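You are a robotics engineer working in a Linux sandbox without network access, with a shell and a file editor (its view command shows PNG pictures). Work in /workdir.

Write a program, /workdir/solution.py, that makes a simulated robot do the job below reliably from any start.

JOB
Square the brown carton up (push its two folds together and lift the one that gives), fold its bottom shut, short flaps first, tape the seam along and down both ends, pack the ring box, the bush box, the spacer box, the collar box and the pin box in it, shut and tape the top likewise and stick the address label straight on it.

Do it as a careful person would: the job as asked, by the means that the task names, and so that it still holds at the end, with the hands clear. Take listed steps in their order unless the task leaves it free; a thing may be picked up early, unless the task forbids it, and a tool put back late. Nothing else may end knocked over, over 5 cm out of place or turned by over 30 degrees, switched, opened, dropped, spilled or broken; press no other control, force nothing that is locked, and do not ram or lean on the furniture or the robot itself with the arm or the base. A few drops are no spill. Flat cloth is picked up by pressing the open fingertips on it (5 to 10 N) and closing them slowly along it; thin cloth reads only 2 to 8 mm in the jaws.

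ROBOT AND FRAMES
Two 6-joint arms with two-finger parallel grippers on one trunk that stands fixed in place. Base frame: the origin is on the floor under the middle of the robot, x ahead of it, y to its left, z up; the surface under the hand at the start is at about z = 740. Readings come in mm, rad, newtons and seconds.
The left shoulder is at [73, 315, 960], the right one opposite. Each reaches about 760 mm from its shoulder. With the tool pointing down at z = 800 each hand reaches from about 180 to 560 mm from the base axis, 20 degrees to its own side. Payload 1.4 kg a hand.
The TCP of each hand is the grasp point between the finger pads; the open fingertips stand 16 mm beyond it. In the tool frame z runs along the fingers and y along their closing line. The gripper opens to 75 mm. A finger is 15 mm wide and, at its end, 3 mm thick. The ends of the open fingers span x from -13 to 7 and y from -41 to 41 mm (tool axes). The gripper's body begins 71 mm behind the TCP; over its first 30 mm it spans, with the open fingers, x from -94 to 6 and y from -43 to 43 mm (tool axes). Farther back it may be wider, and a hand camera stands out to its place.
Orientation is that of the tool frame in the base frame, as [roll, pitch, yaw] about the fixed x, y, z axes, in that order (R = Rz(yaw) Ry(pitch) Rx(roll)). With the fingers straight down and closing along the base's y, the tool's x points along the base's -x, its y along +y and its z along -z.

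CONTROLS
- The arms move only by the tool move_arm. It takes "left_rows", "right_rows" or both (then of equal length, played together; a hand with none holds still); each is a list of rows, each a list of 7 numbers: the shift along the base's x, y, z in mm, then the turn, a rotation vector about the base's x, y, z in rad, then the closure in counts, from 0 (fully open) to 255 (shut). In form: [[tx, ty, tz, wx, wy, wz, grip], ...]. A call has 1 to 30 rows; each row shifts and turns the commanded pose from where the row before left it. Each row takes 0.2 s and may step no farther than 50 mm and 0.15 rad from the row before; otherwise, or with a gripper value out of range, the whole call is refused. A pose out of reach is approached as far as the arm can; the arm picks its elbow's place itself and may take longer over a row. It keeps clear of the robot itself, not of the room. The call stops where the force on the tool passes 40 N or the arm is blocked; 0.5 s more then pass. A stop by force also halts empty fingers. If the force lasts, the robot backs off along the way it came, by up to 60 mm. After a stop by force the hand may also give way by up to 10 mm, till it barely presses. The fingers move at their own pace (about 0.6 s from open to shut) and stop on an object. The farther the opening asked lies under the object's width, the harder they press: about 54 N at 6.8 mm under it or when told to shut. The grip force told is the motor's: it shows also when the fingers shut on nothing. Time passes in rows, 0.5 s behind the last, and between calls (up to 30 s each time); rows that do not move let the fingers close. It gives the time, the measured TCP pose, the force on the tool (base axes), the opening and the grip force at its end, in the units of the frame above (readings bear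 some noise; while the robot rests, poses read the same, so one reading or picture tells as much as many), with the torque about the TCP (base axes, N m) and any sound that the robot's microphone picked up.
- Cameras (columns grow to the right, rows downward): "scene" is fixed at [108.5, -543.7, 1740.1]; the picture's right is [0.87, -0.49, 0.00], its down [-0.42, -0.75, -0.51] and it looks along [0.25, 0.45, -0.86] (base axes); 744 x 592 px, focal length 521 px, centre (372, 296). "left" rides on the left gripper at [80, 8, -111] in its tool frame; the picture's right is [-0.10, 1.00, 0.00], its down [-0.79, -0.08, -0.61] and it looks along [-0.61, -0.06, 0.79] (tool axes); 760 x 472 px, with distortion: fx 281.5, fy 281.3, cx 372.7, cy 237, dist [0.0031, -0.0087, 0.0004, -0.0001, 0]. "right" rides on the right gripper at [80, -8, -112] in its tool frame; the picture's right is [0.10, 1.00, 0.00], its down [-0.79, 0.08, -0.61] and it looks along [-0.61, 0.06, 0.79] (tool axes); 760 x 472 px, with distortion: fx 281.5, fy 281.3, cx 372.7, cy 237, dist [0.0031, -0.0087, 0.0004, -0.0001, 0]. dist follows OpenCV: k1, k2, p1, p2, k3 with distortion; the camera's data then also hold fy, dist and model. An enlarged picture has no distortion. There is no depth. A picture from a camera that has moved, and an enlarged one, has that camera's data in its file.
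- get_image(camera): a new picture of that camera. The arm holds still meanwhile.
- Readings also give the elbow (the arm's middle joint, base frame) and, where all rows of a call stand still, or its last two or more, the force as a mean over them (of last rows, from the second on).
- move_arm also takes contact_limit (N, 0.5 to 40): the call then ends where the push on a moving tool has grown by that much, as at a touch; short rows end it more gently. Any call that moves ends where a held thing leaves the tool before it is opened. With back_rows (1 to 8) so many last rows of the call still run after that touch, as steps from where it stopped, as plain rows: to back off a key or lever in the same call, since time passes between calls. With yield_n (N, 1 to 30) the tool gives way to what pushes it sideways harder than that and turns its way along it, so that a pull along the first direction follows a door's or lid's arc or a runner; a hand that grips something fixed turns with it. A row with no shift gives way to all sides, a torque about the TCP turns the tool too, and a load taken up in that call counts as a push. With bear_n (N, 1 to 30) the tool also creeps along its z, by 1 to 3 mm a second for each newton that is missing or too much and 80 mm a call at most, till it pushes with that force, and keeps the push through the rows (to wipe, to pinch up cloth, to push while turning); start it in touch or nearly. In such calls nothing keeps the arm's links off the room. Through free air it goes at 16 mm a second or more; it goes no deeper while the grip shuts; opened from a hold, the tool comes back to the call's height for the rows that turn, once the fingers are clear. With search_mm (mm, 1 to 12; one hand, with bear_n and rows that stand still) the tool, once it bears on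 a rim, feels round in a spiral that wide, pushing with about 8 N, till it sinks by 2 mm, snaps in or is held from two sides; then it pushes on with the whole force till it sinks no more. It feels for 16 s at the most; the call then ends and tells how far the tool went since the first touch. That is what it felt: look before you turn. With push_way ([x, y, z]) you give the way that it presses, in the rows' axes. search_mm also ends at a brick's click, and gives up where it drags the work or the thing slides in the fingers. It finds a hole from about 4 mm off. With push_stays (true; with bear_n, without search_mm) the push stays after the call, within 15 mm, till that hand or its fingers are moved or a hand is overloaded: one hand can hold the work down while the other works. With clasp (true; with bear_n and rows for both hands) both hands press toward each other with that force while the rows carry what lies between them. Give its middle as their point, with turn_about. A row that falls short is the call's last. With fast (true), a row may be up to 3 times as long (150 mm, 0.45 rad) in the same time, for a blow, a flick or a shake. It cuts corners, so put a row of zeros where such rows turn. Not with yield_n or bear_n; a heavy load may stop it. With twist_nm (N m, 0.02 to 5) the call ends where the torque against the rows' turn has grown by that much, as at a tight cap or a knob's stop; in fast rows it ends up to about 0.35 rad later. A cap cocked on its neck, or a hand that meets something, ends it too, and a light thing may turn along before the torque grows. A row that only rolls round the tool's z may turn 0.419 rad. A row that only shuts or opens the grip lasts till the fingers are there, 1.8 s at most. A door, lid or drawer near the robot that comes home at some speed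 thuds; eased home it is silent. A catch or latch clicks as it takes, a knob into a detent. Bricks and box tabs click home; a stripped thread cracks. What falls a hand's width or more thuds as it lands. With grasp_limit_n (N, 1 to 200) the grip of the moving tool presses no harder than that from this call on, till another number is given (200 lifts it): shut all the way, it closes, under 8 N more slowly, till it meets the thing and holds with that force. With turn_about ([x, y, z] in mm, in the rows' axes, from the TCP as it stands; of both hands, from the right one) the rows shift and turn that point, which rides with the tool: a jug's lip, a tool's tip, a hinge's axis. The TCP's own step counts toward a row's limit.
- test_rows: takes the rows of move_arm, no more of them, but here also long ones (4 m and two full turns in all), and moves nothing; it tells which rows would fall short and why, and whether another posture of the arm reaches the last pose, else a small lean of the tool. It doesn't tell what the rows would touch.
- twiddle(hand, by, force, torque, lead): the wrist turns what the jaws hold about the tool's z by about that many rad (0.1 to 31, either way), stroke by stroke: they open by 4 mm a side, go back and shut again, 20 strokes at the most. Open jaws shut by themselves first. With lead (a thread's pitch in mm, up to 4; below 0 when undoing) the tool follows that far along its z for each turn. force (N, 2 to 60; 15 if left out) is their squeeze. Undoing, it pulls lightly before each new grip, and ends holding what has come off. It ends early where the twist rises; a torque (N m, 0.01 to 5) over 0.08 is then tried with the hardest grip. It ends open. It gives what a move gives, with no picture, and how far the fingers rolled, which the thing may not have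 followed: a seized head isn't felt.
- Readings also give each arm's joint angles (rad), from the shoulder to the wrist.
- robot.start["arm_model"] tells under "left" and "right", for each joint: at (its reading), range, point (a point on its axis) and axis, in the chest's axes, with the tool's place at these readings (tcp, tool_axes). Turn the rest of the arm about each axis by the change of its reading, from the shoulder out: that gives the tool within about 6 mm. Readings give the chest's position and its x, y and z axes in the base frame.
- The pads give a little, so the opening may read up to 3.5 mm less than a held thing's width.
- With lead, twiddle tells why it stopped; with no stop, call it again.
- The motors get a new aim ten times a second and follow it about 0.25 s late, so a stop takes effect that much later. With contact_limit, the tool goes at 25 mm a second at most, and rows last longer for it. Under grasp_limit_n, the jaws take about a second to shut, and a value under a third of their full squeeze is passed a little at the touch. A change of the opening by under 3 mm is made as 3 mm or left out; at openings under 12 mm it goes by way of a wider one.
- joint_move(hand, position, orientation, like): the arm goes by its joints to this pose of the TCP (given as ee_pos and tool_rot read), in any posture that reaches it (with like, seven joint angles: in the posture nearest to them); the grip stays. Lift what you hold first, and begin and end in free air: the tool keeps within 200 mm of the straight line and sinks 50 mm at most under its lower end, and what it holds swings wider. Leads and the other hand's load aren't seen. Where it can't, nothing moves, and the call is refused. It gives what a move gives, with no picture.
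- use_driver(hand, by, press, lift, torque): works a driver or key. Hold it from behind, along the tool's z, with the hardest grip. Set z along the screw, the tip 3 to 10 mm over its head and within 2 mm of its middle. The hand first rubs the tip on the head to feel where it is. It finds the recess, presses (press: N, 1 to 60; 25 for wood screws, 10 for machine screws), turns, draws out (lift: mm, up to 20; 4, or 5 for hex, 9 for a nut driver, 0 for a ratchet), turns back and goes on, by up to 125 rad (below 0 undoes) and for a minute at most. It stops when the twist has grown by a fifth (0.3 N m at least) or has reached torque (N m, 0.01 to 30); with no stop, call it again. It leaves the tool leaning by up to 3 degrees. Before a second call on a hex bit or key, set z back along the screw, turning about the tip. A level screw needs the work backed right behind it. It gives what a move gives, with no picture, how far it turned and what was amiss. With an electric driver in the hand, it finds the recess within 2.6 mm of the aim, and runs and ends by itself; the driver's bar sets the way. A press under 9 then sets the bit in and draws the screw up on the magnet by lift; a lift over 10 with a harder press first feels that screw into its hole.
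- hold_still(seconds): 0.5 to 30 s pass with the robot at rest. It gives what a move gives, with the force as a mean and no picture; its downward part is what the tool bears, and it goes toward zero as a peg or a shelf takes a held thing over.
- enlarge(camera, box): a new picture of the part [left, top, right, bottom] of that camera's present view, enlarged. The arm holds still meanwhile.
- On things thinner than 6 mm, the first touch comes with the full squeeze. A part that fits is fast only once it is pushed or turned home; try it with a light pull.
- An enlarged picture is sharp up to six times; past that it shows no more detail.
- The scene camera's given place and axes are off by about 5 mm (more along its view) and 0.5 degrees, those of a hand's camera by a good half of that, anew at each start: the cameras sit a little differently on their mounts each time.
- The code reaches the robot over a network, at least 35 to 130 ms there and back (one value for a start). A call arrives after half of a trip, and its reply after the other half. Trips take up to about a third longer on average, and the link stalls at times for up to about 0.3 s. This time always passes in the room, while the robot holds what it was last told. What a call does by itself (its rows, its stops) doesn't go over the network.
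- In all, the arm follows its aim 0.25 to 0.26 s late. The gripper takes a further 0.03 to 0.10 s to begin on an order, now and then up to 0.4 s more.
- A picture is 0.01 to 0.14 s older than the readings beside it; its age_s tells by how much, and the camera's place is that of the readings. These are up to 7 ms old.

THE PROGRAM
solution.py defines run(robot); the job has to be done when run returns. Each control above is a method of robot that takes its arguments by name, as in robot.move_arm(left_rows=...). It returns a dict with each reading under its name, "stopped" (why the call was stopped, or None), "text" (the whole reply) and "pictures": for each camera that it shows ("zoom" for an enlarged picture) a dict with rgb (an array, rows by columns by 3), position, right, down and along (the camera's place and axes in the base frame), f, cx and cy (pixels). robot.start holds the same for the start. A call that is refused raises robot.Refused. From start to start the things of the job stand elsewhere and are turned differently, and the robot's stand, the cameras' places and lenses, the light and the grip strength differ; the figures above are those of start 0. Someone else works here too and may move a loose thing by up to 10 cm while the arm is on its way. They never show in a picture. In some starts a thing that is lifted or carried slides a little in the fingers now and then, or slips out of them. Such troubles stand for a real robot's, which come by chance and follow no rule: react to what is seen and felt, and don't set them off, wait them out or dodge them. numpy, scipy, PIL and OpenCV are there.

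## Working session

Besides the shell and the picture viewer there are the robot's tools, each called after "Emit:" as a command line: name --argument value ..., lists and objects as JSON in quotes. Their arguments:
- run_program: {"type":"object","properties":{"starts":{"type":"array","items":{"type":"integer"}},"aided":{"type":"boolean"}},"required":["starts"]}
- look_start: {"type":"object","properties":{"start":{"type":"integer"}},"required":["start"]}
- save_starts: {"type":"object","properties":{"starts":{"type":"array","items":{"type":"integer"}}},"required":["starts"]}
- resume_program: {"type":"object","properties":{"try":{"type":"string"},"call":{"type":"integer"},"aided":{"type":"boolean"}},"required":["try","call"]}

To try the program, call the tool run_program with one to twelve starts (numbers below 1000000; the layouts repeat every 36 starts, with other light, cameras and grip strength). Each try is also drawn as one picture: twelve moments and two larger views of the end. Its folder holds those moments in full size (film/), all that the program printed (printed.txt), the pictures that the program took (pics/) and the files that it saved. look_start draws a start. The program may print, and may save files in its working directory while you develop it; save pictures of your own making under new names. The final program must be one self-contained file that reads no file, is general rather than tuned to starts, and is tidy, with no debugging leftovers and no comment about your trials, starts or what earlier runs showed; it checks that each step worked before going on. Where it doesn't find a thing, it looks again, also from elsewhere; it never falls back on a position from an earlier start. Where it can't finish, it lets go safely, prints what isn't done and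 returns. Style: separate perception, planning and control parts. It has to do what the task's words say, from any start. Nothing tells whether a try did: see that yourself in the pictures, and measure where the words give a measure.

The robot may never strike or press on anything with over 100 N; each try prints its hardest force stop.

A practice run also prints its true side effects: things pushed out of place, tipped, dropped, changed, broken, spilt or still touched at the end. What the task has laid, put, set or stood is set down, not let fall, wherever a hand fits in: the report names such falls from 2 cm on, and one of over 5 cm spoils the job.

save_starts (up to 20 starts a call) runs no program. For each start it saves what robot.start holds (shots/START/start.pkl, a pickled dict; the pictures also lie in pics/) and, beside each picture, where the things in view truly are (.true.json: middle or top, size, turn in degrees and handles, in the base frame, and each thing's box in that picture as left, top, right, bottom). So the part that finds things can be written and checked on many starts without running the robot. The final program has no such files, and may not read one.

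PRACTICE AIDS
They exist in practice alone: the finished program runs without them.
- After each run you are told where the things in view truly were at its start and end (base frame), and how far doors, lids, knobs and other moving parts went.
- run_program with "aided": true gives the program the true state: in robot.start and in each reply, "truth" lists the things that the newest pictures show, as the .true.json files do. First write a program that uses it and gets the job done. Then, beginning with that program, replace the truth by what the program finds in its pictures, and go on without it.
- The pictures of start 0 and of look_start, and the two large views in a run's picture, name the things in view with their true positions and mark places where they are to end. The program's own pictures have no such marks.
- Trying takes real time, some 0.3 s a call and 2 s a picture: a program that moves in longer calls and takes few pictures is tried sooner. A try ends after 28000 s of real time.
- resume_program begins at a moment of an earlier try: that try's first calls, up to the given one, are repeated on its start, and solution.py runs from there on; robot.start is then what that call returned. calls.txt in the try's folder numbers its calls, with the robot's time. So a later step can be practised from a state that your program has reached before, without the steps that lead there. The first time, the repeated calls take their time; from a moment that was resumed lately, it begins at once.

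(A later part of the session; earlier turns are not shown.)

```bash
cd /workdir && cat src/60_skills.py
```

```text
# =============================================================================
# Control: the hands' skills
# =============================================================================

class Skill:
    def __init__(self, mover):
        self.mover, self.rig, self.world = mover, mover.rig, mover.world


class Porter(Skill):
    """Picks up and sets down the boxes and the tape gun."""

    def hover(self, grasp, pose):
        self.rig.jaws(**{grasp.hand: grasp.gap})
        self.mover.travel(**{grasp.hand: (pose @ grasp.hold).backed(HOVER)})

    def pick(self, grasp, pose, solids, weight, middle):
        """Lift the thing at pose, which is made of the solids and has its weight at middle."""
        hand, tool, arm = grasp.hand, pose @ grasp.hold, self.rig[grasp.hand]
        self.mover.travel(**{hand: tool.backed(HOVER)})
        self.mover.move(80, **{hand: tool.backed(26)})
        self.rig.settle(hand)
        self.mover.move(50, **{hand: tool})
        self.rig.settle(hand, within=2.5, tries=1)
        self.rig.jaws(3, **{hand: 0})
        if abs(arm.opening - grasp.width + 1.5) > 5:
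            self.rig.jaws(2, **{hand: grasp.gap})
            self.mover.move(80, **{hand: tool.backed(HOVER)})
            raise Trouble('the grasp missed')
        held = pose @ grasp.held
        arm.carried, arm.load = seen_from(held, solids), (weight, held.local(middle))
        self.mover.move(80, **{hand: [tool.shifted(0, 0, 20), held.shifted(0, 0, 30).backed(30)]})

    def lower(self, hand, tool):
        """Ease what the hand holds onto its support."""
        self.rig.settle(hand)
        self.mover.move(45, **{hand: tool.shifted(0, 0, -1)})
        self.rig[hand].load = None
        self.mover.move(**{hand: tool})

    def release(self, hand, gap):
        self.rig[hand].carried, self.rig[hand].load = [], None
        self.rig.jaws(2, **{hand: gap})

    def put(self, grasp, pose):
        """Set the thing down on the table at pose."""
        hand, tool = grasp.hand, pose @ grasp.held
        self.mover.travel(**{hand: tool.shifted(0, 0, 50)})
        self.mover.move(80, **{hand: tool.shifted(0, 0, 14)})
        self.lower(hand, tool)
        self.release(hand, grasp.width + 12)
        self.mover.move(90, **{hand: tool.backed(HOVER)})

    def pack(self, grasp, way):
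        """Take the box along its way into the carton and leave it there; the hand ends above the carton."""
        hand, line = grasp.hand, [frame @ grasp.held for frame in way]
        self.mover.travel(**{hand: line[0]})
        self.mover.move(**{hand: line[1:3]})
        self.rig.settle(hand)
        self.mover.move(80, **{hand: line[3:5]})
        self.lower(hand, line[5])
        self.release(hand, grasp.width + 7)
        self.mover.move(80, **{hand: line[4:1:-1]})


class Squarer(Skill):
    """Opens the flat carton: the left fingertips stop one fold while the right ones lift the other."""

    STOP, OVERBENT = LENGTH / 2 + 1, 138.0

    def __init__(self, mover):
        super().__init__(mover)
        self.flat, self.gap = flat_frame(self.world.carton), 16.0

    def hover(self):
        self.rig.jaws(left=0, right=0)
        self.mover.travel(**{hand: drag_pose(hand, self.flat, 50) for hand in SIDE})

    def drag(self, path):
        push = {hand: pressing(-5 * UP) for hand in SIDE}
        self.hover()
        self.mover.move(50, **{hand: drag_pose(hand, self.flat, 14) for hand in SIDE})
        self.mover.move(40, push=push, rest=1, **{hand: drag_pose(hand, self.flat, 9) for hand in SIDE})
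        routes = {hand: [drag_pose(hand, frame, 9) for frame in path] for hand in SIDE}
        self.mover.move(80, push={hand: pressing(2.2 * unit(route[-1].p - route[-3].p) - 5 * UP) for hand, route in routes.items()}, **routes)
        self.flat, self.world.carton = path[-1], raised(path[-1], FLAT)
        self.mover.move(60, **{hand: drag_pose(hand, self.flat, 50) for hand in SIDE})

    def straddle(self, angle, y=0.0, z=-1.0):
        return straddle_pose(self.flat, angle, self.gap, y, z)

    def squeeze(self, angles, force, lift, speed=40, rest=0, stop=STOP, y=0.0):
        """Push the folds together while the right one goes through the angles."""
        push = {'left': pressing(self.flat.R @ vec(0, -force, -2.5 - max(lift, 0))), 'right': pressing(self.flat.R @ vec(0, force, lift))}
        self.mover.move(speed, push=push, rest=rest, left=stop_pose(self.flat, stop), right=[self.straddle(angle, y) for angle in angles])

    def take_hold(self, angle):
        """Get the fingers to both folds of the carton, whose end walls are raised by angle."""
        self.gap, off = (16.0, -7) if angle < 30 else (30.0, -3)
        self.rig.jaws(left=0, right=self.gap)
        self.mover.travel(left=stop_pose(self.flat, 146, 30), right=self.straddle(angle, off, 5).backed(30))
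        self.mover.move(50, left=stop_pose(self.flat, 146, 4), right=self.straddle(angle, off, 6))
        self.rig.settle(*SIDE)
        self.squeeze([angle], 0, -2, 30, 1, 144, off)
        if angle < 30:
            self.squeeze([angle], 0, -2, 35, 0, 106, 12)
            felt = self.flat.local(self.rig['left'].pose.at(0, 3, 16))[1]
            self.flat = self.flat.shifted(self.flat.R[:, 1] * (felt - self.STOP))
        else:
            self.squeeze([angle], 0, -2, 35)

    def crack(self, angle):
        """Push the folds together and lift the one that gives."""
        self.squeeze([angle], 8, -2, 30, 2)
        self.squeeze([max(angle, 9)], 12, 1)
        for force in (17, 23):
            self.squeeze([max(angle, 10)], force, force / 12, rest=2)
        self.squeeze([max(angle, 12)], 7, 0.6, rest=1)
        self.squeeze(np.linspace(max(angle, 20), 40, 3), 5.5, 0, 60)

    def overbend(self, angle, seconds):
        """Fold the carton past square and hold it there, so that it springs back to square."""
        self.gap = 26.0
        self.rig['right'].grip = closure(self.gap)
        if angle < 85:
            self.squeeze(np.linspace(angle + 5, 90, 7), 5, -1, 70)
        self.squeeze(np.linspace(95, 108, 3), 4.5, -3, 50)
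        angles = np.linspace(110, self.OVERBENT, 8)
        self.mover.move(40, push={'right': pressing(self.flat.R @ vec(0, 2, -7))}, right=[self.straddle(angle) for angle in angles],
                        left=[stop_pose(self.flat, 98 + 78 * math.tan(rad(angle - 90)), 3) for angle in angles])
        self.rig.call('hold_still', seconds=max(0.5, seconds))
        self.mover.move(60, left=stop_pose(self.flat, 210, 30), right=[self.straddle(angle, -2, 2) for angle in np.linspace(130, 100, 5)])
        self.mover.move(60, right=[self.straddle(90, -10, 20), self.straddle(85, -40, 45)])

    def open(self, angle, seconds):
        self.take_hold(angle)
        if angle < 30:
            self.crack(angle)
        self.world.carton = raised(self.flat, 90)
        self.overbend(max(angle, 40), seconds)


class Folder(Skill):
    """Bends the upper flaps with shut fingertips."""

    def __init__(self, mover):
        super().__init__(mover)
        self.rim, self.angles = self.world.carton.rim, self.world.carton.upper

    def flap_push(self, hand, kind, force, first):
        """A push square to a flap that grows to force as the flap turns from its first angle."""
        way, hinge = {short_pose: (vec(0, 1, 0), vec(0, LENGTH / 2, 0)), spread_pose: (vec(0, -1, 0), vec(0, LENGTH / 2, 0)),
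                      long_pose: (vec(1, 0, 0), vec(WIDTH / 2, 0, 0))}[kind]
        way, hinge = SIDE[hand] * way, SIDE[hand] * hinge
        turns, shares = ((0, 18, 90), (0, 0.5, 1)) if kind is long_pose else ((0, 60), (0, 1))

        def push(pose):
            tip = self.rim.local(pose.at(TIP)) - hinge
            angle = wrap(deg(math.atan2(-tip @ way, tip[2])) - 50) + 50
            return wrench(pose, -force * np.interp(angle - first, turns, shares) * self.rim.R @ (cos(angle) * way + sin(angle) * UP), TIP)

        return push

    def turn(self, kind, force, spans, rest=0, first=0.0, **options):
        """Take the hands' flaps of one kind through their spans of angles."""
        self.mover.move(70, push={hand: self.flap_push(hand, kind, force, first) for hand in spans}, rest=rest,
                        **{hand: [kind(hand, self.rim, angle, **options.get(hand, {})) for angle in np.linspace(*span, 10)]
                           for hand, span in spans.items()})

    def bent(self, **angles):
        self.world.carton = self.world.carton.bent(**angles)

    def reach_shorts(self, hands):
        self.rig.jaws(**dict.fromkeys(hands, 0))
        self.mover.travel(**{hand: short_entry(hand, self.rim, self.angles[hand]) for hand in hands})
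        self.mover.move(60, **{hand: short_pose(hand, self.rim, self.angles[hand], 7) for hand in hands})
        self.rig.settle(*hands)

    def crease_shorts(self, hands):
        """Fold short flaps far into the empty carton, so that they stay down."""
        self.reach_shorts(hands)
        self.turn(short_pose, 5, {hand: (self.angles[hand], 175) for hand in hands})
        self.bent(**dict.fromkeys(hands, 100))
        self.mover.move(80, **{hand: short_exit(hand, self.rim) for hand in hands})

    def shut_long(self, hand):
        """Press the hand's long flap shut and keep it so."""
        start = min(40, self.angles[LONG_FLAP[hand]])
        self.mover.travel(**{hand: long_pose(hand, self.rim, start, 20)})
        self.rig.settle(hand)
        self.turn(long_pose, 8, {hand: (start, 95)}, rest=2, first=start - 2)
        self.bent(**{LONG_FLAP[hand]: 90})

    def crease_longs(self):
        """Press the long flaps shut in turn, so that they stay half shut. One hand backs the carton while the other pushes."""
        self.rig.jaws(left=0, right=0)
        for hand, other in OTHER.items():
            flap = LONG_FLAP[hand]
            if self.angles[flap] < HALF_SHUT:
                self.mover.travel(**{hand: long_pose(hand, self.rim, self.angles[flap], 20), other: backing_pose(other, self.rim, 26)})
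                self.rig.settle(other)
                self.mover.move(40, **{other: backing_pose(other, self.rim, 3)})
                self.shut_long(hand)
                self.bent(**{flap: 48})
                self.mover.move(80, **{hand: long_exit(hand, self.rim), other: backing_pose(other, self.rim, 26)})

    def spread(self, hands):
        """Bend short flaps outward, out of the way of the packing."""
        starts = {hand: -self.angles[hand] for hand in hands}
        self.rig.jaws(**dict.fromkeys(hands, 0))
        self.mover.travel(**{hand: spread_pose(hand, self.rim, angle, 35, 115) for hand, angle in starts.items()})
        self.mover.move(60, **{hand: spread_pose(hand, self.rim, angle, 30, 72) for hand, angle in starts.items()})
        self.rig.settle(*hands)
        self.turn(spread_pose, 3.5, {hand: (angle, 130) for hand, angle in starts.items()})
        self.bent(**dict.fromkeys(hands, -66))
        self.mover.move(80, **{hand: [spread_pose(hand, self.rim, angle) for angle in np.linspace(130, 50, 6)]
                               + [spread_pose(hand, self.rim, 45, 10, 100)] for hand in hands})

    def shut_over_goods(self):
        """Fold the right short flap to stay, and hold the left one down until a long flap lies over it."""
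        spans = {hand: (self.angles[hand], 97) for hand in SIDE}
        self.reach_shorts(SIDE)
        self.turn(short_pose, 3, spans, first=min(self.angles[hand] for hand in SIDE) - 5, left={'aside': 32})
        self.turn(short_pose, 5, {'right': (97, 175)})
        self.bent(left=97, right=100)
        self.mover.move(80, right=short_exit('right', self.rim))
        self.shut_long('right')
        held = self.rig['left'].aim
        self.mover.move(80, left=[held.shifted(self.rim.R @ vec(0, y, z)) for y, z in ((15, 14), (110, 45))])
        self.shut_long('left')
        self.bent(near=48, far=48)
        self.mover.move(80, **{hand: long_exit(hand, self.rim) for hand in SIDE})


Prop = namedtuple('Prop', 'pose down back')     # the left hand's pose, its press from above and its share of the roller's push


class Taper(Skill):
    """Runs the tape gun up the right end, along the seam and down the left end, while the left hand holds the carton."""

    def __init__(self, mover, prop_force):
        super().__init__(mover)
        self.seam, self.grasp, self.prop_force = self.world.carton.seam, TAPE_GRASP, prop_force
        self.prop = None

    @property
    def roller(self):
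        return self.seam.local((self.rig['right'].pose @ self.grasp.inverse()).at(ROLLER))

    def hand(self, u, z, lean):
        return gun_over(self.seam, u, z, lean) @ self.grasp

    def roll(self, *places, push=(0, 0), speed=35, rest=0):
        """Move the roller through places (u, z, lean), pushing along u and z."""
        routes = {'right': [self.hand(*place) for place in places]}
        pushes = {'right': pressing(self.seam.R @ vec(push[0], 0, push[1]), self.grasp.local(ROLLER))}
        if self.prop:
            routes['left'], pushes['left'] = self.prop.pose, pressing(self.seam.R @ vec(-self.prop.back * push[0], 0, -self.prop.down))
        self.mover.move(speed, push=pushes, rest=rest, **routes)

    def anchor(self, axis, expected):
        """Shift the seam's frame to where the roller feels the carton."""
        self.seam = self.seam.shifted(self.seam.R[:, axis] * (self.roller[axis] - expected))

    def press_on(self, place, way):
        """Press the roller on by degrees, so that it finds the carton gently."""
        for share in (0.35, 0.65, 1.0):
            self.roll(place, push=share * ROLLER_PUSH * vec(*way), rest=1)
            if way[0] and share < 1:
                self.anchor(0, place[0])

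    def let_go(self, *line):
        self.prop = None
        self.mover.move(70, left=line)

    def first_end(self):
        carton = self.world.carton
        clasp, _ = best_clasp('left', carton, [carton.pose], SLIDE_SPOT, self.world.solids('carton'))
        away, close, on = (carton.pose @ off_wall('left', clasp, distance) for distance in (28, 7, 0))
        self.rig.jaws(left=CLASP_GAP)
        self.mover.travel(right=self.hand(*ROLLER_WAY[0]), left=away)
        self.mover.move(70, right=self.hand(-155, -TAB, START_LEAN), left=close)
        self.rig.settle(*SIDE)
        self.prop = Prop(on, 0, 0.9)
        self.press_on((-WALL, -TAB, START_LEAN), (1, 0))
        self.roll((-WALL, -10, START_LEAN), push=(ROLLER_PUSH, 0))
        self.anchor(0, -WALL)
        self.roll((-WALL - 3, -10, START_LEAN))
        self.let_go(away)

    def hold_flaps(self):
        self.rig.jaws(left=72)
        self.mover.travel(left=roof_pose(self.seam, 10, 95))
        self.mover.move(80, left=roof_pose(self.seam, 0, 68))
        self.rig.settle('left')
        for z, force, gap in ((27, 5, 72), (6, 9, 60), (1, 12, 36)):
            self.rig['left'].grip = closure(gap)
            self.mover.move(50, push={'left': pressing(-force * UP)}, rest=1, left=roof_pose(self.seam, 0, z))
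        self.prop = Prop(self.rig['left'].aim, 12, 0)
        self.world.carton = self.world.carton.bent(**SHUT_FLAPS)

    def along_seam(self):
        self.roll((-WALL, 18, START_LEAN), (-98, 20, START_LEAN), speed=50)
        self.press_on((-100, 12, -12), (0, -1))
        self.roll((-40, 12, -10), push=(0.5, -ROLLER_PUSH))
        self.let_go(roof_pose(self.seam, 6, 12), roof_pose(self.seam, 40, 45))
        self.rig['left'].grip = closure(10)
        self.mover.stand_aside('left')
        self.roll((0, 12, 0), (60, 12, 15), (113, 12, 30), push=(0.5, -ROLLER_PUSH), speed=45)
        self.anchor(2, 12)

    def second_end(self):
        self.roll((115, 18, 30), (142, 17, 50), (146, -14, END_LEAN), speed=45)
        self.rig.settle('right')
        pose, _ = best_prop(self.seam, self.prop_force)
        self.mover.travel(left=pose.shifted(0, 0, 25))
        allowed = (force for force in self.prop_force * vec(1, 0.75, 0.5)
                   if self.rig.allows(left=[strained('left', pose.shifted(0, 0, -12), -force * UP, TIP)] * 4,
                                      right=second_end_postures(self.seam)))
        self.prop = Prop(pose, next(allowed, 3), 0)
        self.roll((138, -14, END_LEAN), rest=1)
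        self.press_on((WALL, -14, END_LEAN), (-1, 0))
        self.roll((WALL, -TAB, END_LEAN), push=(-ROLLER_PUSH, 0))
        self.roll((WALL + 6, -TAB, END_LEAN))
        self.let_go(pose.shifted(0, 0, 30))
        self.mover.stand_aside('left')
        self.roll(*ROLLER_WAY[-2:], speed=80)

    def tape(self):
        self.first_end()
        self.hold_flaps()
        self.along_seam()
        self.second_end()


class Labeller(Skill):
    """Takes the label with the left hand and presses it on with the right one."""

    def __init__(self, mover):
        super().__init__(mover)
        self.pinch = best_pinch(self.world.label, self.world.solids('feeder'))
        self.target = label_frame(self.world.carton)

    def left(self, x, z, pitch=28):
        return pinch_pose(self.target, x, z, self.pinch._replace(pitch=pitch))

    def peel(self):
        line = peeling_line(self.world.label, self.pinch)
        self.rig.jaws(left=26, right=0)
        self.mover.travel(left=line[0])
        self.rig.settle('left')
        self.mover.move(40, left=line[1])
        self.rig.settle('left')
        self.rig.jaws(3, left=0)
        self.mover.move(50, left=line[2:])
        level = pinch_pose(ORIGIN, PINCH_AT, 0, self.pinch._replace(pitch=0))
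        self.rig['left'].carried = seen_from(level, [block(ORIGIN, (-57, -38, -25), (50, 38, 5))])

    def bring(self):
        self.mover.travel(left=self.left(PINCH_AT, 85, 20), right=dab_pose(self.target, 120, 70))
        self.rig.settle('left')

    def dab(self, x, force=6):
        self.mover.move(50, right=dab_pose(self.target, x, 14))
        self.rig.settle('right')
        self.mover.move(30, push={'right': pressing(-force * UP)}, rest=2, right=dab_pose(self.target, x, 0))

    def lift_dab(self, x, z=14):
        self.mover.move(40, right=dab_pose(self.target, x, z))

    def stick(self):
        self.mover.move(40, left=self.left(PINCH_AT, 45, 20))
        self.rig.settle('left', within=1.0)
        self.mover.move(30, left=[self.left(PINCH_AT, 15, 20), self.left(PINCH_AT, 8)])
        self.rig.settle('left')
        self.lift_dab(55, 40)
        self.dab(42, 5)
        self.lift_dab(42)
        self.dab(5)
        self.rig['left'].carried = []
        self.rig.jaws(2, left=9)
        self.mover.move(30, left=[self.left(-57, 10), self.left(-72, 12), self.left(-100, 20)])
        self.mover.move(left=self.left(-130, 75))
        self.lift_dab(5)
        self.lift_dab(-38, 25)
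        self.dab(-38)
        self.lift_dab(-38, 50)
```

```bash
cd /workdir && cat src/70_job.py
```

```text
# =============================================================================
# The job, step by step
# =============================================================================

ATTEMPTS = 4
BOX_WEIGHT = 2.5


class Job:
    """Each step first looks how things stand, so that it can be begun anew after trouble."""

    def __init__(self, robot):
        self.rig, self.world = Rig(robot), World()
        self.mover = Mover(self.rig, self.world)
        self.eyes, self.porter = Eyes(self.mover), Porter(self.mover)
        self.layout = self.gun_home = None
        self.in_hand = {}       # by hand: the name of the thing, its grasp and where it was taken from

    def steps(self):
        return [('look over the table', self.look_over),
                ('make room', self.make_room),
                ('square the carton up', self.square_up),
                ('fold the bottom shut', self.fold_bottom),
                ('tape the bottom', lambda: self.tape(self.layout.bottom, EMPTY_PROP)),
                ('turn the carton over', self.turn_over),
                *[('pack the ' + name, lambda name=name: self.pack(name)) for name in SLOTS],
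                ('fold the top shut', self.fold_top),
                ('tape the top', lambda: self.tape(self.layout.top, FULL_PROP)),
                ('stick the label on', self.stick_label),
                ('put the tape gun back', self.put_gun_back)]

    def attempt(self, name, step):
        """Whether the step could be done."""
        for count in range(ATTEMPTS):
            try:
                if count:
                    self.recover()
                step()
                return True
            except (Trouble, self.rig.robot.Refused) as trouble:
                print('%s: %s' % (name, trouble))
        return False

    def recover(self):
        """Get the hands free after trouble: find what has slipped from them and set down what has not."""
        self.eyes.sure = False
        self.mover.recover()
        for hand, (name, grasp, source) in list(self.in_hand.items()):
            arm = self.rig[hand]
            if abs(arm.opening - grasp.width) > 7 or not arm.carried:
                self.porter.release(hand, grasp.gap)
                self.laid(hand, flat_pose(*(arm.aim @ grasp.held.inverse()).p[:2], source.yaw, source.p[2]))
                self.eyes.locate_gun() if name == 'gun' else self.eyes.locate_box(name)
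            elif name != 'gun':
                self.put(hand, source)

    # ------------------------------------------------------------------------- boxes and gun

    def laid(self, hand, pose):
        """Note that the thing from the hand now lies at pose."""
        name = self.in_hand.pop(hand)[0]
        if name == 'gun':
            self.world.gun = pose
        else:
            self.world.boxes[name] = Block(pose, vec(*BOXES[name][1]) / 2)

    def put(self, hand, pose):
        self.porter.put(self.in_hand[hand][1], pose)
        self.laid(hand, pose)

    def pick(self, name, grasp, pose, solids, weight, middle):
        try:
            self.porter.pick(grasp, pose, solids, weight, middle)
        finally:
            if self.rig[grasp.hand].carried:
                self.in_hand[grasp.hand] = (name, grasp, pose)
                self.world.remove(name)

    def fetch_box(self, name, plan):
        """Pick up a box as plan(box) says: a grasp and what is to follow. Gives the latter."""
        world = self.world
        for _ in range(4):
            box = world.boxes[name]
            grasp, sequel = plan(box)
            self.porter.hover(grasp, box.pose)
            self.eyes.locate_box(name, self.eyes.look(grasp.hand))
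            distance, angle = box.pose.gap(world.boxes[name].pose)
            if distance < 8 and angle < 10:
                box = world.boxes[name]
                self.pick(name, grasp, box.pose, [box], BOX_WEIGHT, box.pose.p)
                return sequel
        raise Trouble('the %s does not stay where it is' % name)

    def fetch_gun(self, hold):
        world, grasp = self.world, gun_grasp(hold)
        if 'right' in self.in_hand:
            if self.in_hand['right'][1].hold is hold:
                return
            self.put('right', self.layout.gun_rest)
        for _ in range(4):
            gun = world.gun
            if margin('right', [(gun @ hold).backed(height) for height in (0, HOVER)]) < 2:
                if hold is CARRY_GRASP:
                    raise Trouble('the tape gun is out of reach')
                self.move_gun(self.layout.gun_rest)
                continue
            self.porter.hover(grasp, gun)
            self.eyes.locate_gun()
            if gun.gap(world.gun)[0] < 15:
                return self.pick('gun', grasp, world.gun, gun_solids(world.gun), GUN_WEIGHT, world.gun.at(GUN_MIDDLE))
        raise Trouble('the tape gun does not stay where it is')

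    def move_gun(self, goal):
        self.fetch_gun(CARRY_GRASP)
        self.put('right', goal)

    def park(self, name):
        def plan(box):
            solids = self.world.solids(name)
            grasp, room = best_grasp(box, solids)
            if room < -8:
                raise Trouble('there is no way to grasp the ' + name)
            return grasp, (grasp.hand, best_parking(box, grasp, self.world.table, solids, self.layout.busy))

        self.put(*self.fetch_box(name, plan))

    def clear_boxes(self):
        """Park the boxes that lie in the way or could not be packed from where they lie, the freest first."""
        world = self.world
        for _ in range(2 * len(BOXES)):
            names = [name for name in world.boxes if self.layout.misplaced(name, world)]
            if not names:
                break
            self.park(max(names, key=lambda name: best_grasp(world.boxes[name], world.solids(name))[1]))

    # ------------------------------------------------------------------------- the steps

    def look_over(self):
        for hand in SIDE:
            self.rig.home(hand)
        self.eyes.survey()
        self.gun_home, self.layout = self.world.gun, Layout(self.world)

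    def make_room(self):
        self.clear_boxes()
        if not self.world.gun or self.world.gun.gap(self.layout.gun_rest)[0] > 30:
            self.move_gun(self.layout.gun_rest)

    def square_up(self):
        world, goal = self.world, flat_pose(*self.layout.squaring)
        if world.carton.shear < -80:
            Squarer(self.mover).hover()
        for _ in range(8):
            self.eyes.locate_lying()
            self.clear_boxes()
            squarer, short = Squarer(self.mover), -world.carton.shear
            distance, angle = squarer.flat.gap(goal)
            if short < 3.5:
                return
            if short < 80:
                squarer.open(90 - short, min(7.0, 0.4 * short))
            elif distance < 14 and angle < 5:
                squarer.open(FLAT, 7.0)
            else:
                squarer.drag(drag_path(squarer.flat, goal, world.solids('carton')))
        raise Trouble('the carton does not stay square')

    def tumble(self, place, spot):
        """Give the carton a quarter turn forward."""
        before = self.world.carton
        self.clear_boxes()
        self.mover.carry(tumble_path(before, place), spot)
        self.eyes.locate_carton(self.world.carton, before, shear=3)
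        if self.world.carton.pose.R[:, 2] @ before.pose.R[:, 2] > 0.7:
            raise Trouble('the carton did not turn')

    def slide(self, place, within=16.0):
        """Bring the carton to a place unless it is there."""
        for _ in range(3):
            if norm((self.world.carton.place - place) * (1, 1, 3)) < within:
                break
            self.clear_boxes()
            self.mover.carry(slide_path(self.world.carton, place), SLIDE_SPOT, 11.0)
            self.eyes.locate_carton()

    def fold_bottom(self):
        world = self.world
        self.eyes.make_sure()
        if world.carton.pose.R[2, 2] < 0.7:
            self.tumble(self.layout.folding, STAND_SPOT)
        for _ in range(5):
            self.slide(self.layout.folding, 35)
            angles, folder = world.carton.upper, Folder(self.mover)
            risen = [hand for hand in SIDE if angles[hand] < 80 and angles['near'] < 20]
            if risen:
                folder.crease_shorts(SIDE)
            elif min(angles['near'], angles['far']) < HALF_SHUT:
                folder.crease_longs()
            else:
                return
            self.eyes.locate_flaps()
        raise Trouble('the flaps do not stay folded')

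    def tape(self, place, prop_force):
        world = self.world
        if 'right' in self.in_hand:
            self.put('right', self.layout.gun_rest)
        self.eyes.make_sure()
        self.slide(place)
        self.fetch_gun(TAPE_GRASP)
        Taper(self.mover, prop_force).tape()
        self.put('right', self.layout.gun_rest)
        if not self.eyes.taped():
            raise Trouble('the tape is not whole')
        world.carton = world.carton.bent(**SHUT_FLAPS)

    def turn_over(self):
        world = self.world
        self.eyes.make_sure()
        if world.carton.upper['near'] > 60:
            if world.carton.pose.R[2, 2] > 0.7:
                self.tumble(self.layout.tipping, TIP_SPOT)
            if world.carton.pose.R[2, 2] > -0.7:
                self.tumble(self.layout.packing, TIP_SPOT)
            world.carton = world.carton.inverted()
        self.slide(self.layout.packing, 30)
        for _ in range(3):
            upright = [hand for hand in SIDE if world.carton.upper[hand] > -48]
            if not upright:
                return
            Folder(self.mover).spread(upright)
            self.eyes.locate_flaps()
        raise Trouble('the short flaps do not stay spread')

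    def pack(self, name):
        world = self.world
        self.eyes.make_sure()
        self.mover.stand_aside(OTHER[hand_for(world.boxes[name].pose)])

        def plan(box):
            grasp, way = best_packing(name, box, world.carton, world.solids('carton', name))
            if not grasp:
                raise Trouble('the %s cannot be packed from where it lies' % name)
            return grasp, (grasp, way)

        if not best_packing(name, world.boxes[name], world.carton, world.solids('carton', name))[0]:
            self.park(name)
        grasp, way = self.fetch_box(name, plan)
        self.porter.pack(grasp, way)
        del self.in_hand[grasp.hand]
        self.eyes.look(grasp.hand)
        self.eyes.locate_flaps()

    def fold_top(self):
        world = self.world
        self.eyes.make_sure()
        for _ in range(3):
            self.slide(self.layout.packing, 35)
            angles, folder = world.carton.upper, Folder(self.mover)
            if min(angles['near'], angles['far']) >= HALF_SHUT:
                return
            folder.shut_over_goods() if max(angles['near'], angles['far']) < 20 else folder.crease_longs()
            self.eyes.locate_flaps()
        raise Trouble('the flaps do not stay folded')

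    def stick_label(self):
        self.eyes.make_sure()
        self.mover.stand_aside('right')
        self.eyes.locate_label()
        labeller = Labeller(self.mover)
        labeller.peel()
        labeller.bring()
        self.eyes.look('right', 'left')
        labeller.stick()
        self.eyes.locate_carton()

    def put_gun_back(self):
        world = self.world
        self.eyes.make_sure()
        self.slide(place_clear_of(world, self.gun_home), 10)
        self.mover.stand_aside('left')
        self.move_gun(self.gun_home)
        self.eyes.locate_gun()
        distance, angle = world.gun.gap(self.gun_home)
        if distance > 20 or angle > 12:
            raise Trouble('the tape gun is not in its place')

    def finish(self):
        """Set down what the hands hold and take them clear."""
        self.recover()
        if 'right' in self.in_hand:
            self.put('right', self.layout.gun_rest)
        self.mover.stand_aside(*SIDE)


def run(robot):
    job = Job(robot)
    steps = job.steps()
    while steps and job.attempt(*steps[0]):
        steps.pop(0)
    job.attempt('take the hands clear', job.finish)
    print('Not done: ' + '; '.join(name for name, _ in steps) if steps else 'All done.')
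```

```bash
cd /workdir && cat src/55_eyes.py src/50_moves.py; cat dev/dev.py; ls dev
```

```text
# =============================================================================
# Control: looking at things
# =============================================================================

SURVEY = ((35, 7, 84, 76, 86, -18), (30, -14, 129, 9, 114, -64), (21, -10, 103, 49, 81, -11), (10, 5, 135, -35, 75, 100),
          (-7, 18, 82, 74, 122, 98), (2, 11, 72, 75, 91, 2), (2, -2, 100, 80, 90, -2), (4, 23, 70, 78, 58, -77),
          (-8, 33, 59, 71, 83, -58), (-20, 2, 130, -15, 55, -100), (-45, 20, 68, 74, 75, -97), (-46, 6, 100, 70, 45, -64),
          (-29, 11, 76, 73, 85, -14), (-38, 3, 96, 78, 90, -20), (-39, -16, 125, 27, 43, 41))     # postures over the table
SEARCH_SPOTS = [vec(x, y, TABLE + 20) for x in (330, 540) for y in (-480, -250, 0, 250, 480)]


def region_around(point, reach):
    return point[:2] - reach, point[:2] + reach


class Eyes:
    """Points the hands' cameras at things and keeps the world up to date."""

    def __init__(self, mover):
        self.mover, self.rig, self.world = mover, mover.rig, mover.world
        self.lenses, self.usual = {}, {}        # each hand's camera, and the table's tint in its pictures
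        self.sure = False                       # whether the carton is as the world has it

    def survey(self):
        """Look over the whole table, learn the arms' faults from the pictures and find everything."""
        rig, world, views = self.rig, self.world, []
        for left, right in zip(SURVEY, SURVEY[::-1]):
            self.mover.travel(left=tool_pose('left', vec(*left)), right=tool_pose('right', vec(*right)))
            views += rig.look(*SIDE)
        faults, sights = calibrate(views)
        for hand in SIDE:
            rig[hand].correct(faults[hand])
            own = [view for view in views if view.hand == hand]
            self.lenses[hand], self.usual[hand] = Lens(own[0].mount, own[0].f), table_tint(own)
        for i, view in enumerate(views):
            other = views[i ^ 1]
            view.arms = arm_solids(other.hand, other.read + faults[other.hand][:6], other.gap)
            balance(view, self.usual[view.hand])
        world.carton = self.search('flat carton', find_flat, views)
        world.label = self.search('label', find_label, views)
        world.gun = self.search('tape gun', find_gun, views)
        feeder = feeder_solids(world.label)
        boxes = {name: find_box(views, name, hiders=feeder) for name in BOXES}
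        world.boxes = {name: box for name, box in boxes.items() if box}
        known = [solid for solids in world.things().values() for solid in solids]
        world.table = find_table(views, known)
        world.clutter = [find_relief(views, sights, world.table, known)]
        for name in BOXES.keys() - world.boxes.keys():
            world.boxes[name] = self.search(name, lambda views: find_box(views, name, hiders=world.solids()))

    def look(self, *hands):
        views = self.rig.look(*hands)
        for view in views:
            view.arms = body_solids(self.rig[OTHER[view.hand]].body)
            balance(view, self.usual[view.hand])
        return views

    def watch(self, points, facing, distance, hands, earlier=()):
        """Views of the points from places other than those of the earlier views."""
        rig, goals, shunned = self.rig, {}, [view.pose.p for view in earlier]
        bodies = {hand: rig[hand].body for hand in SIDE}
        for hand in hands:
            solids = self.world.solids() + (body_solids(bodies[OTHER[hand]]) if OTHER[hand] in goals or len(hands) == 1 else [])
            goals[hand] = lookout(bodies[hand], self.lenses[hand], points, facing, solids, distance, shunned)
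            bodies[hand] = bodies[hand]._replace(q=solve_arm(hand, goals[hand])[0])
            shunned.append((goals[hand] @ self.lenses[hand].mount).p)
        self.mover.travel(**goals)
        return self.look(*hands)

    def free_hands(self):
        return [hand for hand in SIDE if not self.rig[hand].carried]

    def watch_spot(self, spot, reach=70.0, earlier=()):
        """A view from above of the place round a spot."""
        hands = sorted(self.free_hands(), key=lambda hand: -SIDE[hand] * spot[1])[:1]
        return self.watch(spot + patch((-reach, -reach), (reach, reach), reach / 2), UP, 210 + reach, hands, earlier)

    def search(self, name, find, views=(), near=None):
        """What find makes of the views, or else of more views from all over the table."""
        thing, views = views and find(views), []
        for spot in sorted(SEARCH_SPOTS, key=lambda spot: -spot[1] if near is None else norm(spot - near)):
            if thing:
                break
            views += self.watch_spot(spot, 110)
            thing = find(views[-3:])
        if not thing:
            raise Trouble('the %s is not to be seen' % name)
        return thing

    def locate(self, name, find, spot, reach, views=()):
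        """What find(views, region) makes of the place where a thing was last seen, or else of the whole table."""
        region = region_around(spot, 130)
        thing, views = views and find(views, region), []
        while not thing and len(views) < 3:
            views += self.watch_spot(spot, reach, views)
            thing = find(views, region)
        return thing or self.search(name, lambda views: find(views, BENCH), views, spot)

    def locate_box(self, name, views=()):
        world = self.world
        before, hiders = world.boxes[name].pose, world.solids(name)
        box = self.locate(name, lambda views, region: find_box(views, name, region, hiders), before.p, 70, views)
        world.boxes[name] = box._replace(pose=flat_pose(*box.pose.p[:2], before.yaw + wrap(box.pose.yaw - before.yaw, 180), box.pose.p[2]))

    def locate_gun(self):
        self.world.gun = self.locate('tape gun', find_gun, self.world.gun.at(70, 0, 0), 100)

    def locate_label(self):
        self.world.label = self.locate('label', find_label, self.world.label.p, 70)

    def locate_carton(self, *guesses, **loose):
        """Find the opened carton near one of the guesses. Gives the views that showed it."""
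        world, views = self.world, []
        guesses = guesses or [world.carton]
        points = np.vstack([panel.corners[:4] for name, panel in world.carton.panels().items() for _ in range(1 + 2 * ('upper' in name))])
        middle = world.carton.pose.p
        facing = (points - middle) / np.linalg.norm(points - middle, axis=1, keepdims=True) + 0.7 * UP
        for attempt in range(3):
            views += self.watch(points + 0.06 * (points - middle), facing, 410, self.free_hands(), views)
            carton, fit = find_carton(views, guesses, loose, world.solids('carton'))
            if fit > 0.78 - 0.08 * attempt:
                world.carton, self.sure = carton, True
                self.check_boxes(views)
                return views
            if not attempt:
                guesses = [guess.moved(guess.place + shift) for guess in guesses[::1 + len(guesses) // 4]
                           for shift in product((0, -50, 50), (0, -50, 50), (0, -20, 20))]
        raise Trouble('the carton is not as expected')

    def locate_lying(self):
        """Find the carton as it lies, anywhere from flat to past square."""
        flat = flat_frame(self.world.carton)
        self.locate_carton(*[raised(flat, angle) for angle in np.arange(FLAT, 120, 8)], shear=10)

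    def locate_flaps(self):
        return self.locate_carton(shear=3, **dict.fromkeys(FLAP_TURN, 16))

    def shows(self, colour, points, facing, hand, views):
        """How much of a face has the colour; where the views do not show it, the hand looks at it."""
        more = []
        while share_of(colour, views + more, points, facing) is None and len(more) < 3:
            more += self.watch(points, facing, 280, [hand], more)
        return share_of(colour, views + more, points, facing) or 0.0

    def taped(self):
        """Whether tape lies all along the seam and down both ends."""
        views = self.locate_flaps()
        return all(self.shows('tape', points, facing, hand, views) > least for (points, facing), hand, least
                   in zip(tape_places(self.world.carton), ('left', 'right', 'right'), (0.7, 0.7, 0.9)))

    def make_sure(self):
        """Find the carton anew if there has been trouble since it was last seen."""
        if not self.sure:
            self.locate_flaps()

    def check_boxes(self, views):
        """Find anew each box that the views do not show where it was."""
        for name, box in list(self.world.boxes.items()):
            if colour_at(views, box.pose.at(box_ends(box.half)), BOXES[name][0], self.world.solids(name), 1.0).mean() < 0.35:
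                self.locate_box(name)


# =============================================================================
# Control: moves that know the room
# =============================================================================

ASIDE = vec(-45, 10, 95, 45, 88, 50)        # a posture out of the other hand's way


def pressing(force, tool_point=TIP):
    return lambda pose: wrench(pose, force, tool_point)


class Mover:
    """Moves the arms among the things on the table."""

    def __init__(self, rig, world):
        self.rig, self.world = rig, world

    def around(self, hand, *left_out):
        """What a hand has to keep clear of."""
        return self.world.solids(*left_out) + body_solids(self.rig[OTHER[hand]].body)

    def travel(self, **goals):
        """Take free hands to their goals by ways that touch nothing."""
        rig = self.rig
        postures = {hand: solve_arm(hand, goal)[0] for hand, goal in goals.items()}
        if len(goals) == 2:
            ways = {hand: plan_way(rig[hand].body, q, self.world.solids()) for hand, q in postures.items()}
            if all(ways.values()) and self.keep_apart(ways):
                return self.check(rig.swing(**ways))
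        for hand in sorted(goals, key=lambda hand: -room_at(hand, postures[hand], body_points(rig[hand].body), self.around(hand))):
            way = self.way(hand, postures[hand])
            if not way and len(goals) == 1 and not rig[OTHER[hand]].torque.any():
                self.check(rig.swing(**{OTHER[hand]: self.way(OTHER[hand], ASIDE) or [rig[OTHER[hand]].body.q]}))
                way = self.way(hand, postures[hand])
            if not way:
                raise Trouble('no free way for the %s hand' % hand)
            self.check(rig.swing(**{hand: way}))

    def way(self, hand, posture):
        body, solids = self.rig[hand].body, self.around(hand)
        return plan_way(body, posture, solids) or plan_way(body, posture, solids, 10.0)

    def keep_apart(self, ways):
        """Whether the arms stay apart if they go their ways at once."""
        lines = {}
        for hand, way in ways.items():
            body = self.rig[hand].body
            lines[hand] = [body._replace(q=q) for a, b in zip([body.q] + way, way) for q in joint_line(a, b)]
        on_tool = body_points(lines['left'][0])
        for share in np.linspace(0, 0.999, 14):
            left, right = (lines[hand][int(share * len(lines[hand]))] for hand in SIDE)
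            if clearance(arm_points('left', left.q, on_tool), body_solids(right)) < 35:
                return False
        return True

    def move(self, *arguments, **routes):
        self.check(self.rig.move(*arguments, **routes))

    def check(self, went_through):
        if not went_through:
            raise Stopped(self.rig.stopped)

    def stand_aside(self, *hands):
        self.travel(**{hand: tool_pose(hand, ASIDE) for hand in hands})

    def back_off(self, hand):
        """Take a hand away from whatever it is close to."""
        arm, solids = self.rig[hand], self.around(hand)
        on_tool = body_points(arm.body)

        def room(pose):
            q, spare = solve_arm(hand, pose)
            return min(room_at(hand, q, on_tool, solids), 25) + 3 * min(spare - 2, 0)

        if room(arm.aim) < 20:
            ways = [unit(way) for way in product((-1, 0, 1), (-1, 0, 1), (0, 1)) if any(way)] + [-arm.aim.R[:, 2]]
            way = max(ways, key=lambda way: sum(room(arm.aim.shifted(far * way)) for far in (8, 16, 30, 50)) - 3 * way @ arm.aim.R[:, 2])
            self.rig.move(50, **{hand: arm.aim.shifted(50 * way)})

    def recover(self):
        """Get both hands into free air and in step with the robot's command."""
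        for hand in SIDE:
            self.back_off(hand)
        for hand in SIDE:
            if not self.rig[hand].homed:
                self.rig.home(hand)

    def carry(self, path, spot, squeeze=SQUEEZE):
        """Clasp the carton's end walls between the hands and take it along the path."""
        rig, carton = self.rig, self.world.carton
        clasps = {}
        for hand in SIDE:
            clasps[hand], room = best_clasp(hand, carton, path, spot, self.world.solids('carton'))
            if room < -12:
                raise Trouble('the %s hand cannot clasp the carton' % hand)

        def both(*frames, off=0.0):
            return {hand: [frame @ off_wall(hand, clasp, off) for frame in frames] for hand, clasp in clasps.items()}

        def squeezing(hand):
            inward = clasps[hand].R.T @ vec(0, -SIDE[hand] * squeeze, 0)
            return lambda pose: wrench(pose, pose.R @ inward + 0.6 * UP, TIP)

        push = {hand: squeezing(hand) for hand in SIDE}
        rig.jaws(left=CLASP_GAP, right=CLASP_GAP)
        self.travel(**{hand: poses[0] for hand, poses in both(path[0], off=28).items()})
        self.move(60, **both(path[0], off=7))
        rig.settle(*SIDE)
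        self.move(30, push=push, rest=2, **both(path[0]))
        self.move(85, 25, push=push, **both(*path[1:-1]))
        self.move(35, 20, push=push, **both(path[-1]))
        self.world.carton = carton.at(path[-1])
        self.move(30, rest=1, **both(path[-1], off=3))
        self.move(80, **both(path[-1], off=28))

# ---------------- dev only
import pickle, base64, os, sys, io, zlib, time, traceback
np.set_printoptions(precision=1, suppress=True, linewidth=200)
def plain(o):
    if isinstance(o,Pose): return ('POSE',o.p,o.R)
    if isinstance(o,(Block,Drum)): return [plain(v) for v in o]
    if isinstance(o,dict): return {k:plain(v) for k,v in o.items()}
    if isinstance(o,list): return [plain(v) for v in o]
    return o
def unplain(o):
    if isinstance(o,tuple) and len(o)==3 and isinstance(o[0],str) and o[0]=='POSE': return Pose(o[1],o[2])
    if isinstance(o,dict): return {k:unplain(v) for k,v in o.items()}
    if isinstance(o,list): return [unplain(v) for v in o]
    return o
_G=globals()
def dumps(o,known={}):
    ids={id(v):k for k,v in _G.items() if (isinstance(v,type) and getattr(v,'__module__',None)==Pose.__module__) or k in('TAPE_GRASP','CARRY_GRASP')}
    ids.update({id(v):k for k,v in known.items() if v is not None})
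    class P(pickle.Pickler):
        def persistent_id(s,x): return ids.get(id(x))
        def reducer_override(s,x): return (Relief,(x.corner,x.cell,x.heights)) if isinstance(x,Relief) else NotImplemented
    f=io.BytesIO(); P(f,4).dump(o); return zlib.compress(f.getvalue())
def loads(b,known={}):
    class U(pickle.Unpickler):
        def persistent_load(s,k): return known[k] if k in known else _G[k]
    return U(io.BytesIO(zlib.decompress(b))).load()
class D: n=0; t=0; T={}; calls=[]; views=[]; states={}; fits=[]; job=None; step=0; static=None; truths={}; fresh={}; trace=None
def note(*a):
    if D.trace is None: D.trace=open('trace.txt','w')
    print('%4d %5.0fs'%(D.n,D.t),*a,file=D.trace,flush=True)
def known():
    j=D.job; return dict(ROBOT=j.rig.robot,BUSY=j.layout and j.layout.busy,CLUTTER=j.world.clutter if j.layout else None)
def mark():
    j=D.job
    if j.layout and D.static is None: D.static=dumps(dict(BUSY=j.layout.busy,CLUTTER=j.world.clutter))
    D.states[D.n]=dumps((j,D.step,D.n,D.T),known())
def wrapm(cls,name,before=None,after=None):
    f=getattr(cls,name)
    def g(s,*a,**k):
        if before: before(s,*a,**k)
        r=f(s,*a,**k)
        if after: after(s,r,*a,**k)
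        return r
    setattr(cls,name,g)
def brief(T):
    short=lambda k: ''.join(w[0] for w in k.split()[2:4])
    return ' '.join('%s=%.0f'%(short(k),t['now']) for k,t in sorted(T.items(),key=lambda a:a[0].split()[3:4]+a[0].split()[2:3]) if 'now' in t)
def gauge(p):
    j=D.job; g=getattr(j,'gauge',None); return vec(*p) if g is None else g.at(vec(*p))
def install():
    def called(s,r,name,**a):
        if name=='test_rows': D.n+=TESTN; note('  test',r['text'][:200]); return
        D.n+=1; D.t=r.get('time_s',D.t); D.t0=getattr(D,'t0',None) or D.t
        if D.t-D.t0>CAP or D.troubles>MAXT: raise RuntimeError('dev cap')
        T={t['name']:t for t in r.get('truth') or []}
        if name in('get_image','enlarge'): D.T.update(T); D.truths[D.n]=T; D.fresh.update(T)
        elif name!='get_image': D.fresh={}
        D.calls.append((D.n,name,{k:v for k,v in r.items() if k not in('pictures','truth')},{h:(s[h].aim.p,s[h].pose.p) for h in SIDE}))
        for l in (r.get('text') or '').split('\n'):
            if 'out of reach' in l or l.startswith('heard'): note('  !',l[:160])
        if r.get('stopped'): note('  !! stopped',r['stopped'],*[(h,s[h].force,s[h].pose.p-s[h].aim.p) for h in SIDE])
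    wrapm(Rig,'call',after=called)
    def looked(s,V,*hands):
        for i,v in enumerate(V): v.n=D.n-len(V)+i+1; D.views.append(v)
    wrapm(Rig,'look',after=looked)
    def moving(s,speed=0,turn=0,push=None,rest=0,**routes):
        for h,r in routes.items():
            for p in ([r] if isinstance(r,Pose) else r):
                q,m=solve_arm(h,p)
                if m<0.5: note('  !! reach',h,p.p,q,round(m,1)); break
    wrapm(Rig,'move',before=moving)
    f=find_carton
    def fc(views,guesses,loose,hiders=()):
        t=time.process_time(); c,fit=f(views,guesses,loose,hiders); D.fits.append(([v.n for v in views],guesses,loose,hiders,c,fit)); T=D.fresh; e=''
        if 'brown carton' in T and 'brown carton back wall' in T: e='err %s'%(c.pose.p-gauge((vec(*T['brown carton']['centre'])+T['brown carton back wall']['centre'])/2))
        note('carton',c.place,'z %.0f up %.2f shear %.1f'%(c.pose.p[2],c.pose.R[2,2],c.shear),' '.join('%s=%.0f'%(k[0],c.upper[k]) for k in('left','right','near','far')),'fit %.2f'%fit,'moved',c.place-guesses[0].place,e,'|',brief(T),'%.1fs'%(time.process_time()-t)); return c,fit
    _G['find_carton']=fc
    def tell(name,pose,dyaw=0,off=(0,0,0),period=180):
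        t=D.fresh.get(name); j=D.job
        note(name,pose.p,'%.0f'%pose.yaw,*(['err',pose.at(off)-gauge(t['centre']),'%.1f'%wrap(pose.yaw-t['yaw']-dyaw-getattr(j,'gauge',ORIGIN).yaw,period),'tilt',t.get('tilt')] if t else []))
        mark()
    wrapm(Eyes,'locate_box',after=lambda s,r,name,*a: tell(name,s.world.boxes[name].pose,0,period=90))
    wrapm(Eyes,'locate_gun',after=lambda s,r: tell('red tape gun',s.world.gun,0,(93,17.5,0)))
    wrapm(Eyes,'locate_label',after=lambda s,r: tell('address label',s.world.label,90))
    wrapm(Eyes,'locate_carton',after=lambda s,r,*a,**k: mark())
    def surveyed(s,r):
        W=s.world; P=[(b.pose.p,vec(*D.T[n]['centre'])) for n,b in W.boxes.items() if n in D.T]
        if P:
            P+=[(W.label.p,vec(*D.T['address label']['centre']))]; A,B=np.array(P)[:,0],np.array(P)[:,1]; a,b=A-A.mean(0),B-B.mean(0)
            R=rot_z(deg(math.atan2((b[:,0]*a[:,1]-b[:,1]*a[:,0]).sum(),(b[:,:2]*a[:,:2]).sum()))); D.job.gauge=Pose(A.mean(0)-R@B.mean(0),R); note('gauge',D.job.gauge.p,D.job.gauge.yaw,np.abs(D.job.gauge.at(B)-A).max())
        note('flat',flat_frame(W.carton).p,'%.1f'%flat_frame(W.carton).yaw,'gun',W.gun.p,W.gun.yaw,'label',W.label.p,{n:b.pose.p[:2] for n,b in W.boxes.items()})
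    wrapm(Eyes,'survey',after=surveyed)
    wrapm(Job,'look_over',after=lambda s,r: note('layout',*[getattr(s.layout,k) for k in 'squaring folding bottom tipping packing top'.split()],s.layout.gun_rest.p,s.layout.gun_rest.yaw))
    def arg(a): return '%s/%.0f'%(a.p,a.yaw) if isinstance(a,Pose) else '%s lean %.0f gap %.0f'%(a.hand,deg(math.acos(-a.hold.R[2,2])),a.gap) if isinstance(a,Grasp) else '' if isinstance(a,list) and a and not isinstance(a[0],str) else str(a)
    for cls,names in ((Porter,'pick put pack'),(Squarer,'drag take_hold crack overbend'),(Folder,'crease_shorts shut_long spread shut_over_goods'),(Taper,'hold_flaps first_end along_seam second_end'),(Labeller,'peel bring stick'),(Mover,'carry recover')):
        for n in names.split():
            if hasattr(cls,n): wrapm(cls,n,before=lambda s,*a,n=n,**k: note('>',n,*[arg(x) for x in a]))
    wrapm(Taper,'roll',after=lambda s,r,*a,**k: note('   roll',a[-1],k.get('push',''),s.roller))
    wrapm(Porter,'pick',after=lambda s,r,g,*a: note('   gap %.1f'%s.rig[g.hand].opening))
    wrapm(Squarer,'squeeze',after=lambda s,r,*a,**k: note('   squeeze',a[0][-1],a[1],*[s.flat.local(s.rig[h].pose.p)-s.flat.local(s.rig[h].aim.p) for h in SIDE]))
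    wrapm(Eyes,'shows',after=lambda s,r,c,*a: note('   shows',c,'%.2f'%r))
    def recovering(s): note('TROUBLE',sys.exc_info()[1] or '')
    _G['print']=lambda *a,**k: (_print(*a,**k), 'file' in k or (note('PRINT',*a),setattr(D,'troubles',D.troubles+1)))
_print=print
def save():
    V={v.n:(v.hand,v.read,v.bend,v.gap,v.pose,v.arms) for v in D.views}
    pickle.dump(dict(static=D.static,states=D.states,calls=D.calls,truths=D.truths,views=dumps(V),fits=dumps([(*f[:3],[],*f[4:]) for f in D.fits])),open('log.pkl','wb'))
def snap(cam='scene',X=None,rr=260):
    rig=D.job.rig
    if X is None: return rig.call('get_image',camera=cam)
    p=D.job.scene; d=np.array(X,float)-p['position']; z=d@p['along']; u=p['cx']+p['f']*(d@p['right'])/z; v=p['cy']+p['f']*(d@p['down'])/z; h=rr*p['f']/z; W,H=744,592
    rig.call('enlarge',camera='scene',box=[int(max(0,u-h*W/H)),int(max(0,v-h)),int(min(W,u+h*W/H)),int(min(H,v+h))])
TESTN=1; CAP=2500; MAXT=3; D.troubles=0
def extra(job): pass
def run(robot):
    install()
    if RESUME:
        static,state=pickle.loads(base64.b64decode(RESUME)); D.static=static; K=loads(static) if static else {}
        D.job,D.step,D.n,D.T=loads(state,dict(K,ROBOT=robot))
    else:
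        D.job=Job(robot); D.job.scene={k:v for k,v in robot.start['pictures']['scene'].items() if k!='rgb'}
    job=D.job; steps=job.steps()
    try:
        extra(job)
        while D.step<min(LAST+1,len(steps)):
            note('==',D.step,steps[D.step][0]); mark()
            if not job.attempt(*steps[D.step]): print('FAILED',steps[D.step][0]); break
            D.step+=1
        else:
            mark()
            if D.step==len(steps): job.attempt('clear',job.finish); print('All done.')
    except Exception: print(traceback.format_exc()[-900:])
    save()
def state():
    T=D.fresh; c=D.job.world.carton; W=[(k.split()[2][0],c.pose.local(gauge(t['centre'])),t.get('tilt')) for k,t in T.items() if k.endswith(('left wall','right wall','back wall'))]
    note('      #',*['%s%s'%w[:2] for w in sorted(W,key=lambda w:w[0])],brief(T),*['%s %s'%(h[0].upper(),c.rim.local(D.job.rig[h].pose.at(TIP))) for h in SIDE])
def filming(cls,name,rows=4,rr=230,X=None):
    "take scene pictures all through that method"
    def on(s,*a,**k): D.film=(rows,rr,X)
    def off(s,r,*a,**k): D.film=None
    wrapm(cls,name,before=on,after=off)
D.film=None; _send=Rig.send
def send(s,commands,**o):
    if not D.film: return _send(s,commands,**o)
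    rows,rr,X=D.film; n=len(next(iter(commands.values()))); heard=''
    for i in range(0,n,rows):
        ok=_send(s,{h:c[i:i+rows] for h,c in commands.items()},**o); heard+=s.heard; stopped=s.stopped
        if n>1: snap(X=D.job.world.carton.pose.p+50*UP if X is None else X(),rr=rr); state()
        s.heard,s.stopped=heard,stopped
        if not ok: return False
    return True
Rig.send=send
ba.py
ba2.py
ba3.py
ba4.pkl
ba4.py
ba4_a.pkl
ba4_b.pkl
ba5.py
base.py
build.py
cbench.py
dev.py
e1.py
e10.py
e11.py
e2.py
e3.py
e4.py
e5.py
e6.py
e7.py
e8.py
e9.py
ed.py
fo.py
fv.py
kin0.py
last.py
lay.py
lib.py
m0.py
mont.py
old
rect.py
summ.py
surv.py
t1.py
t10.py
t11.py
t12.py
t13.py
t14.py
t15.py
t16.py
t17.py
t18.py
t19.pkl
t19.py
t2.py
t20.py
t21.py
t22.py
t23.py
t24.py
t25.py
t26.py
t27.py
t3.py
t4.py
t5.py
t6.py
t7.py
t8.py
t9.py
t_kin.py
tr.sh
truth.pkl
worlds.py
x1.py
x2.py
zm.py
```

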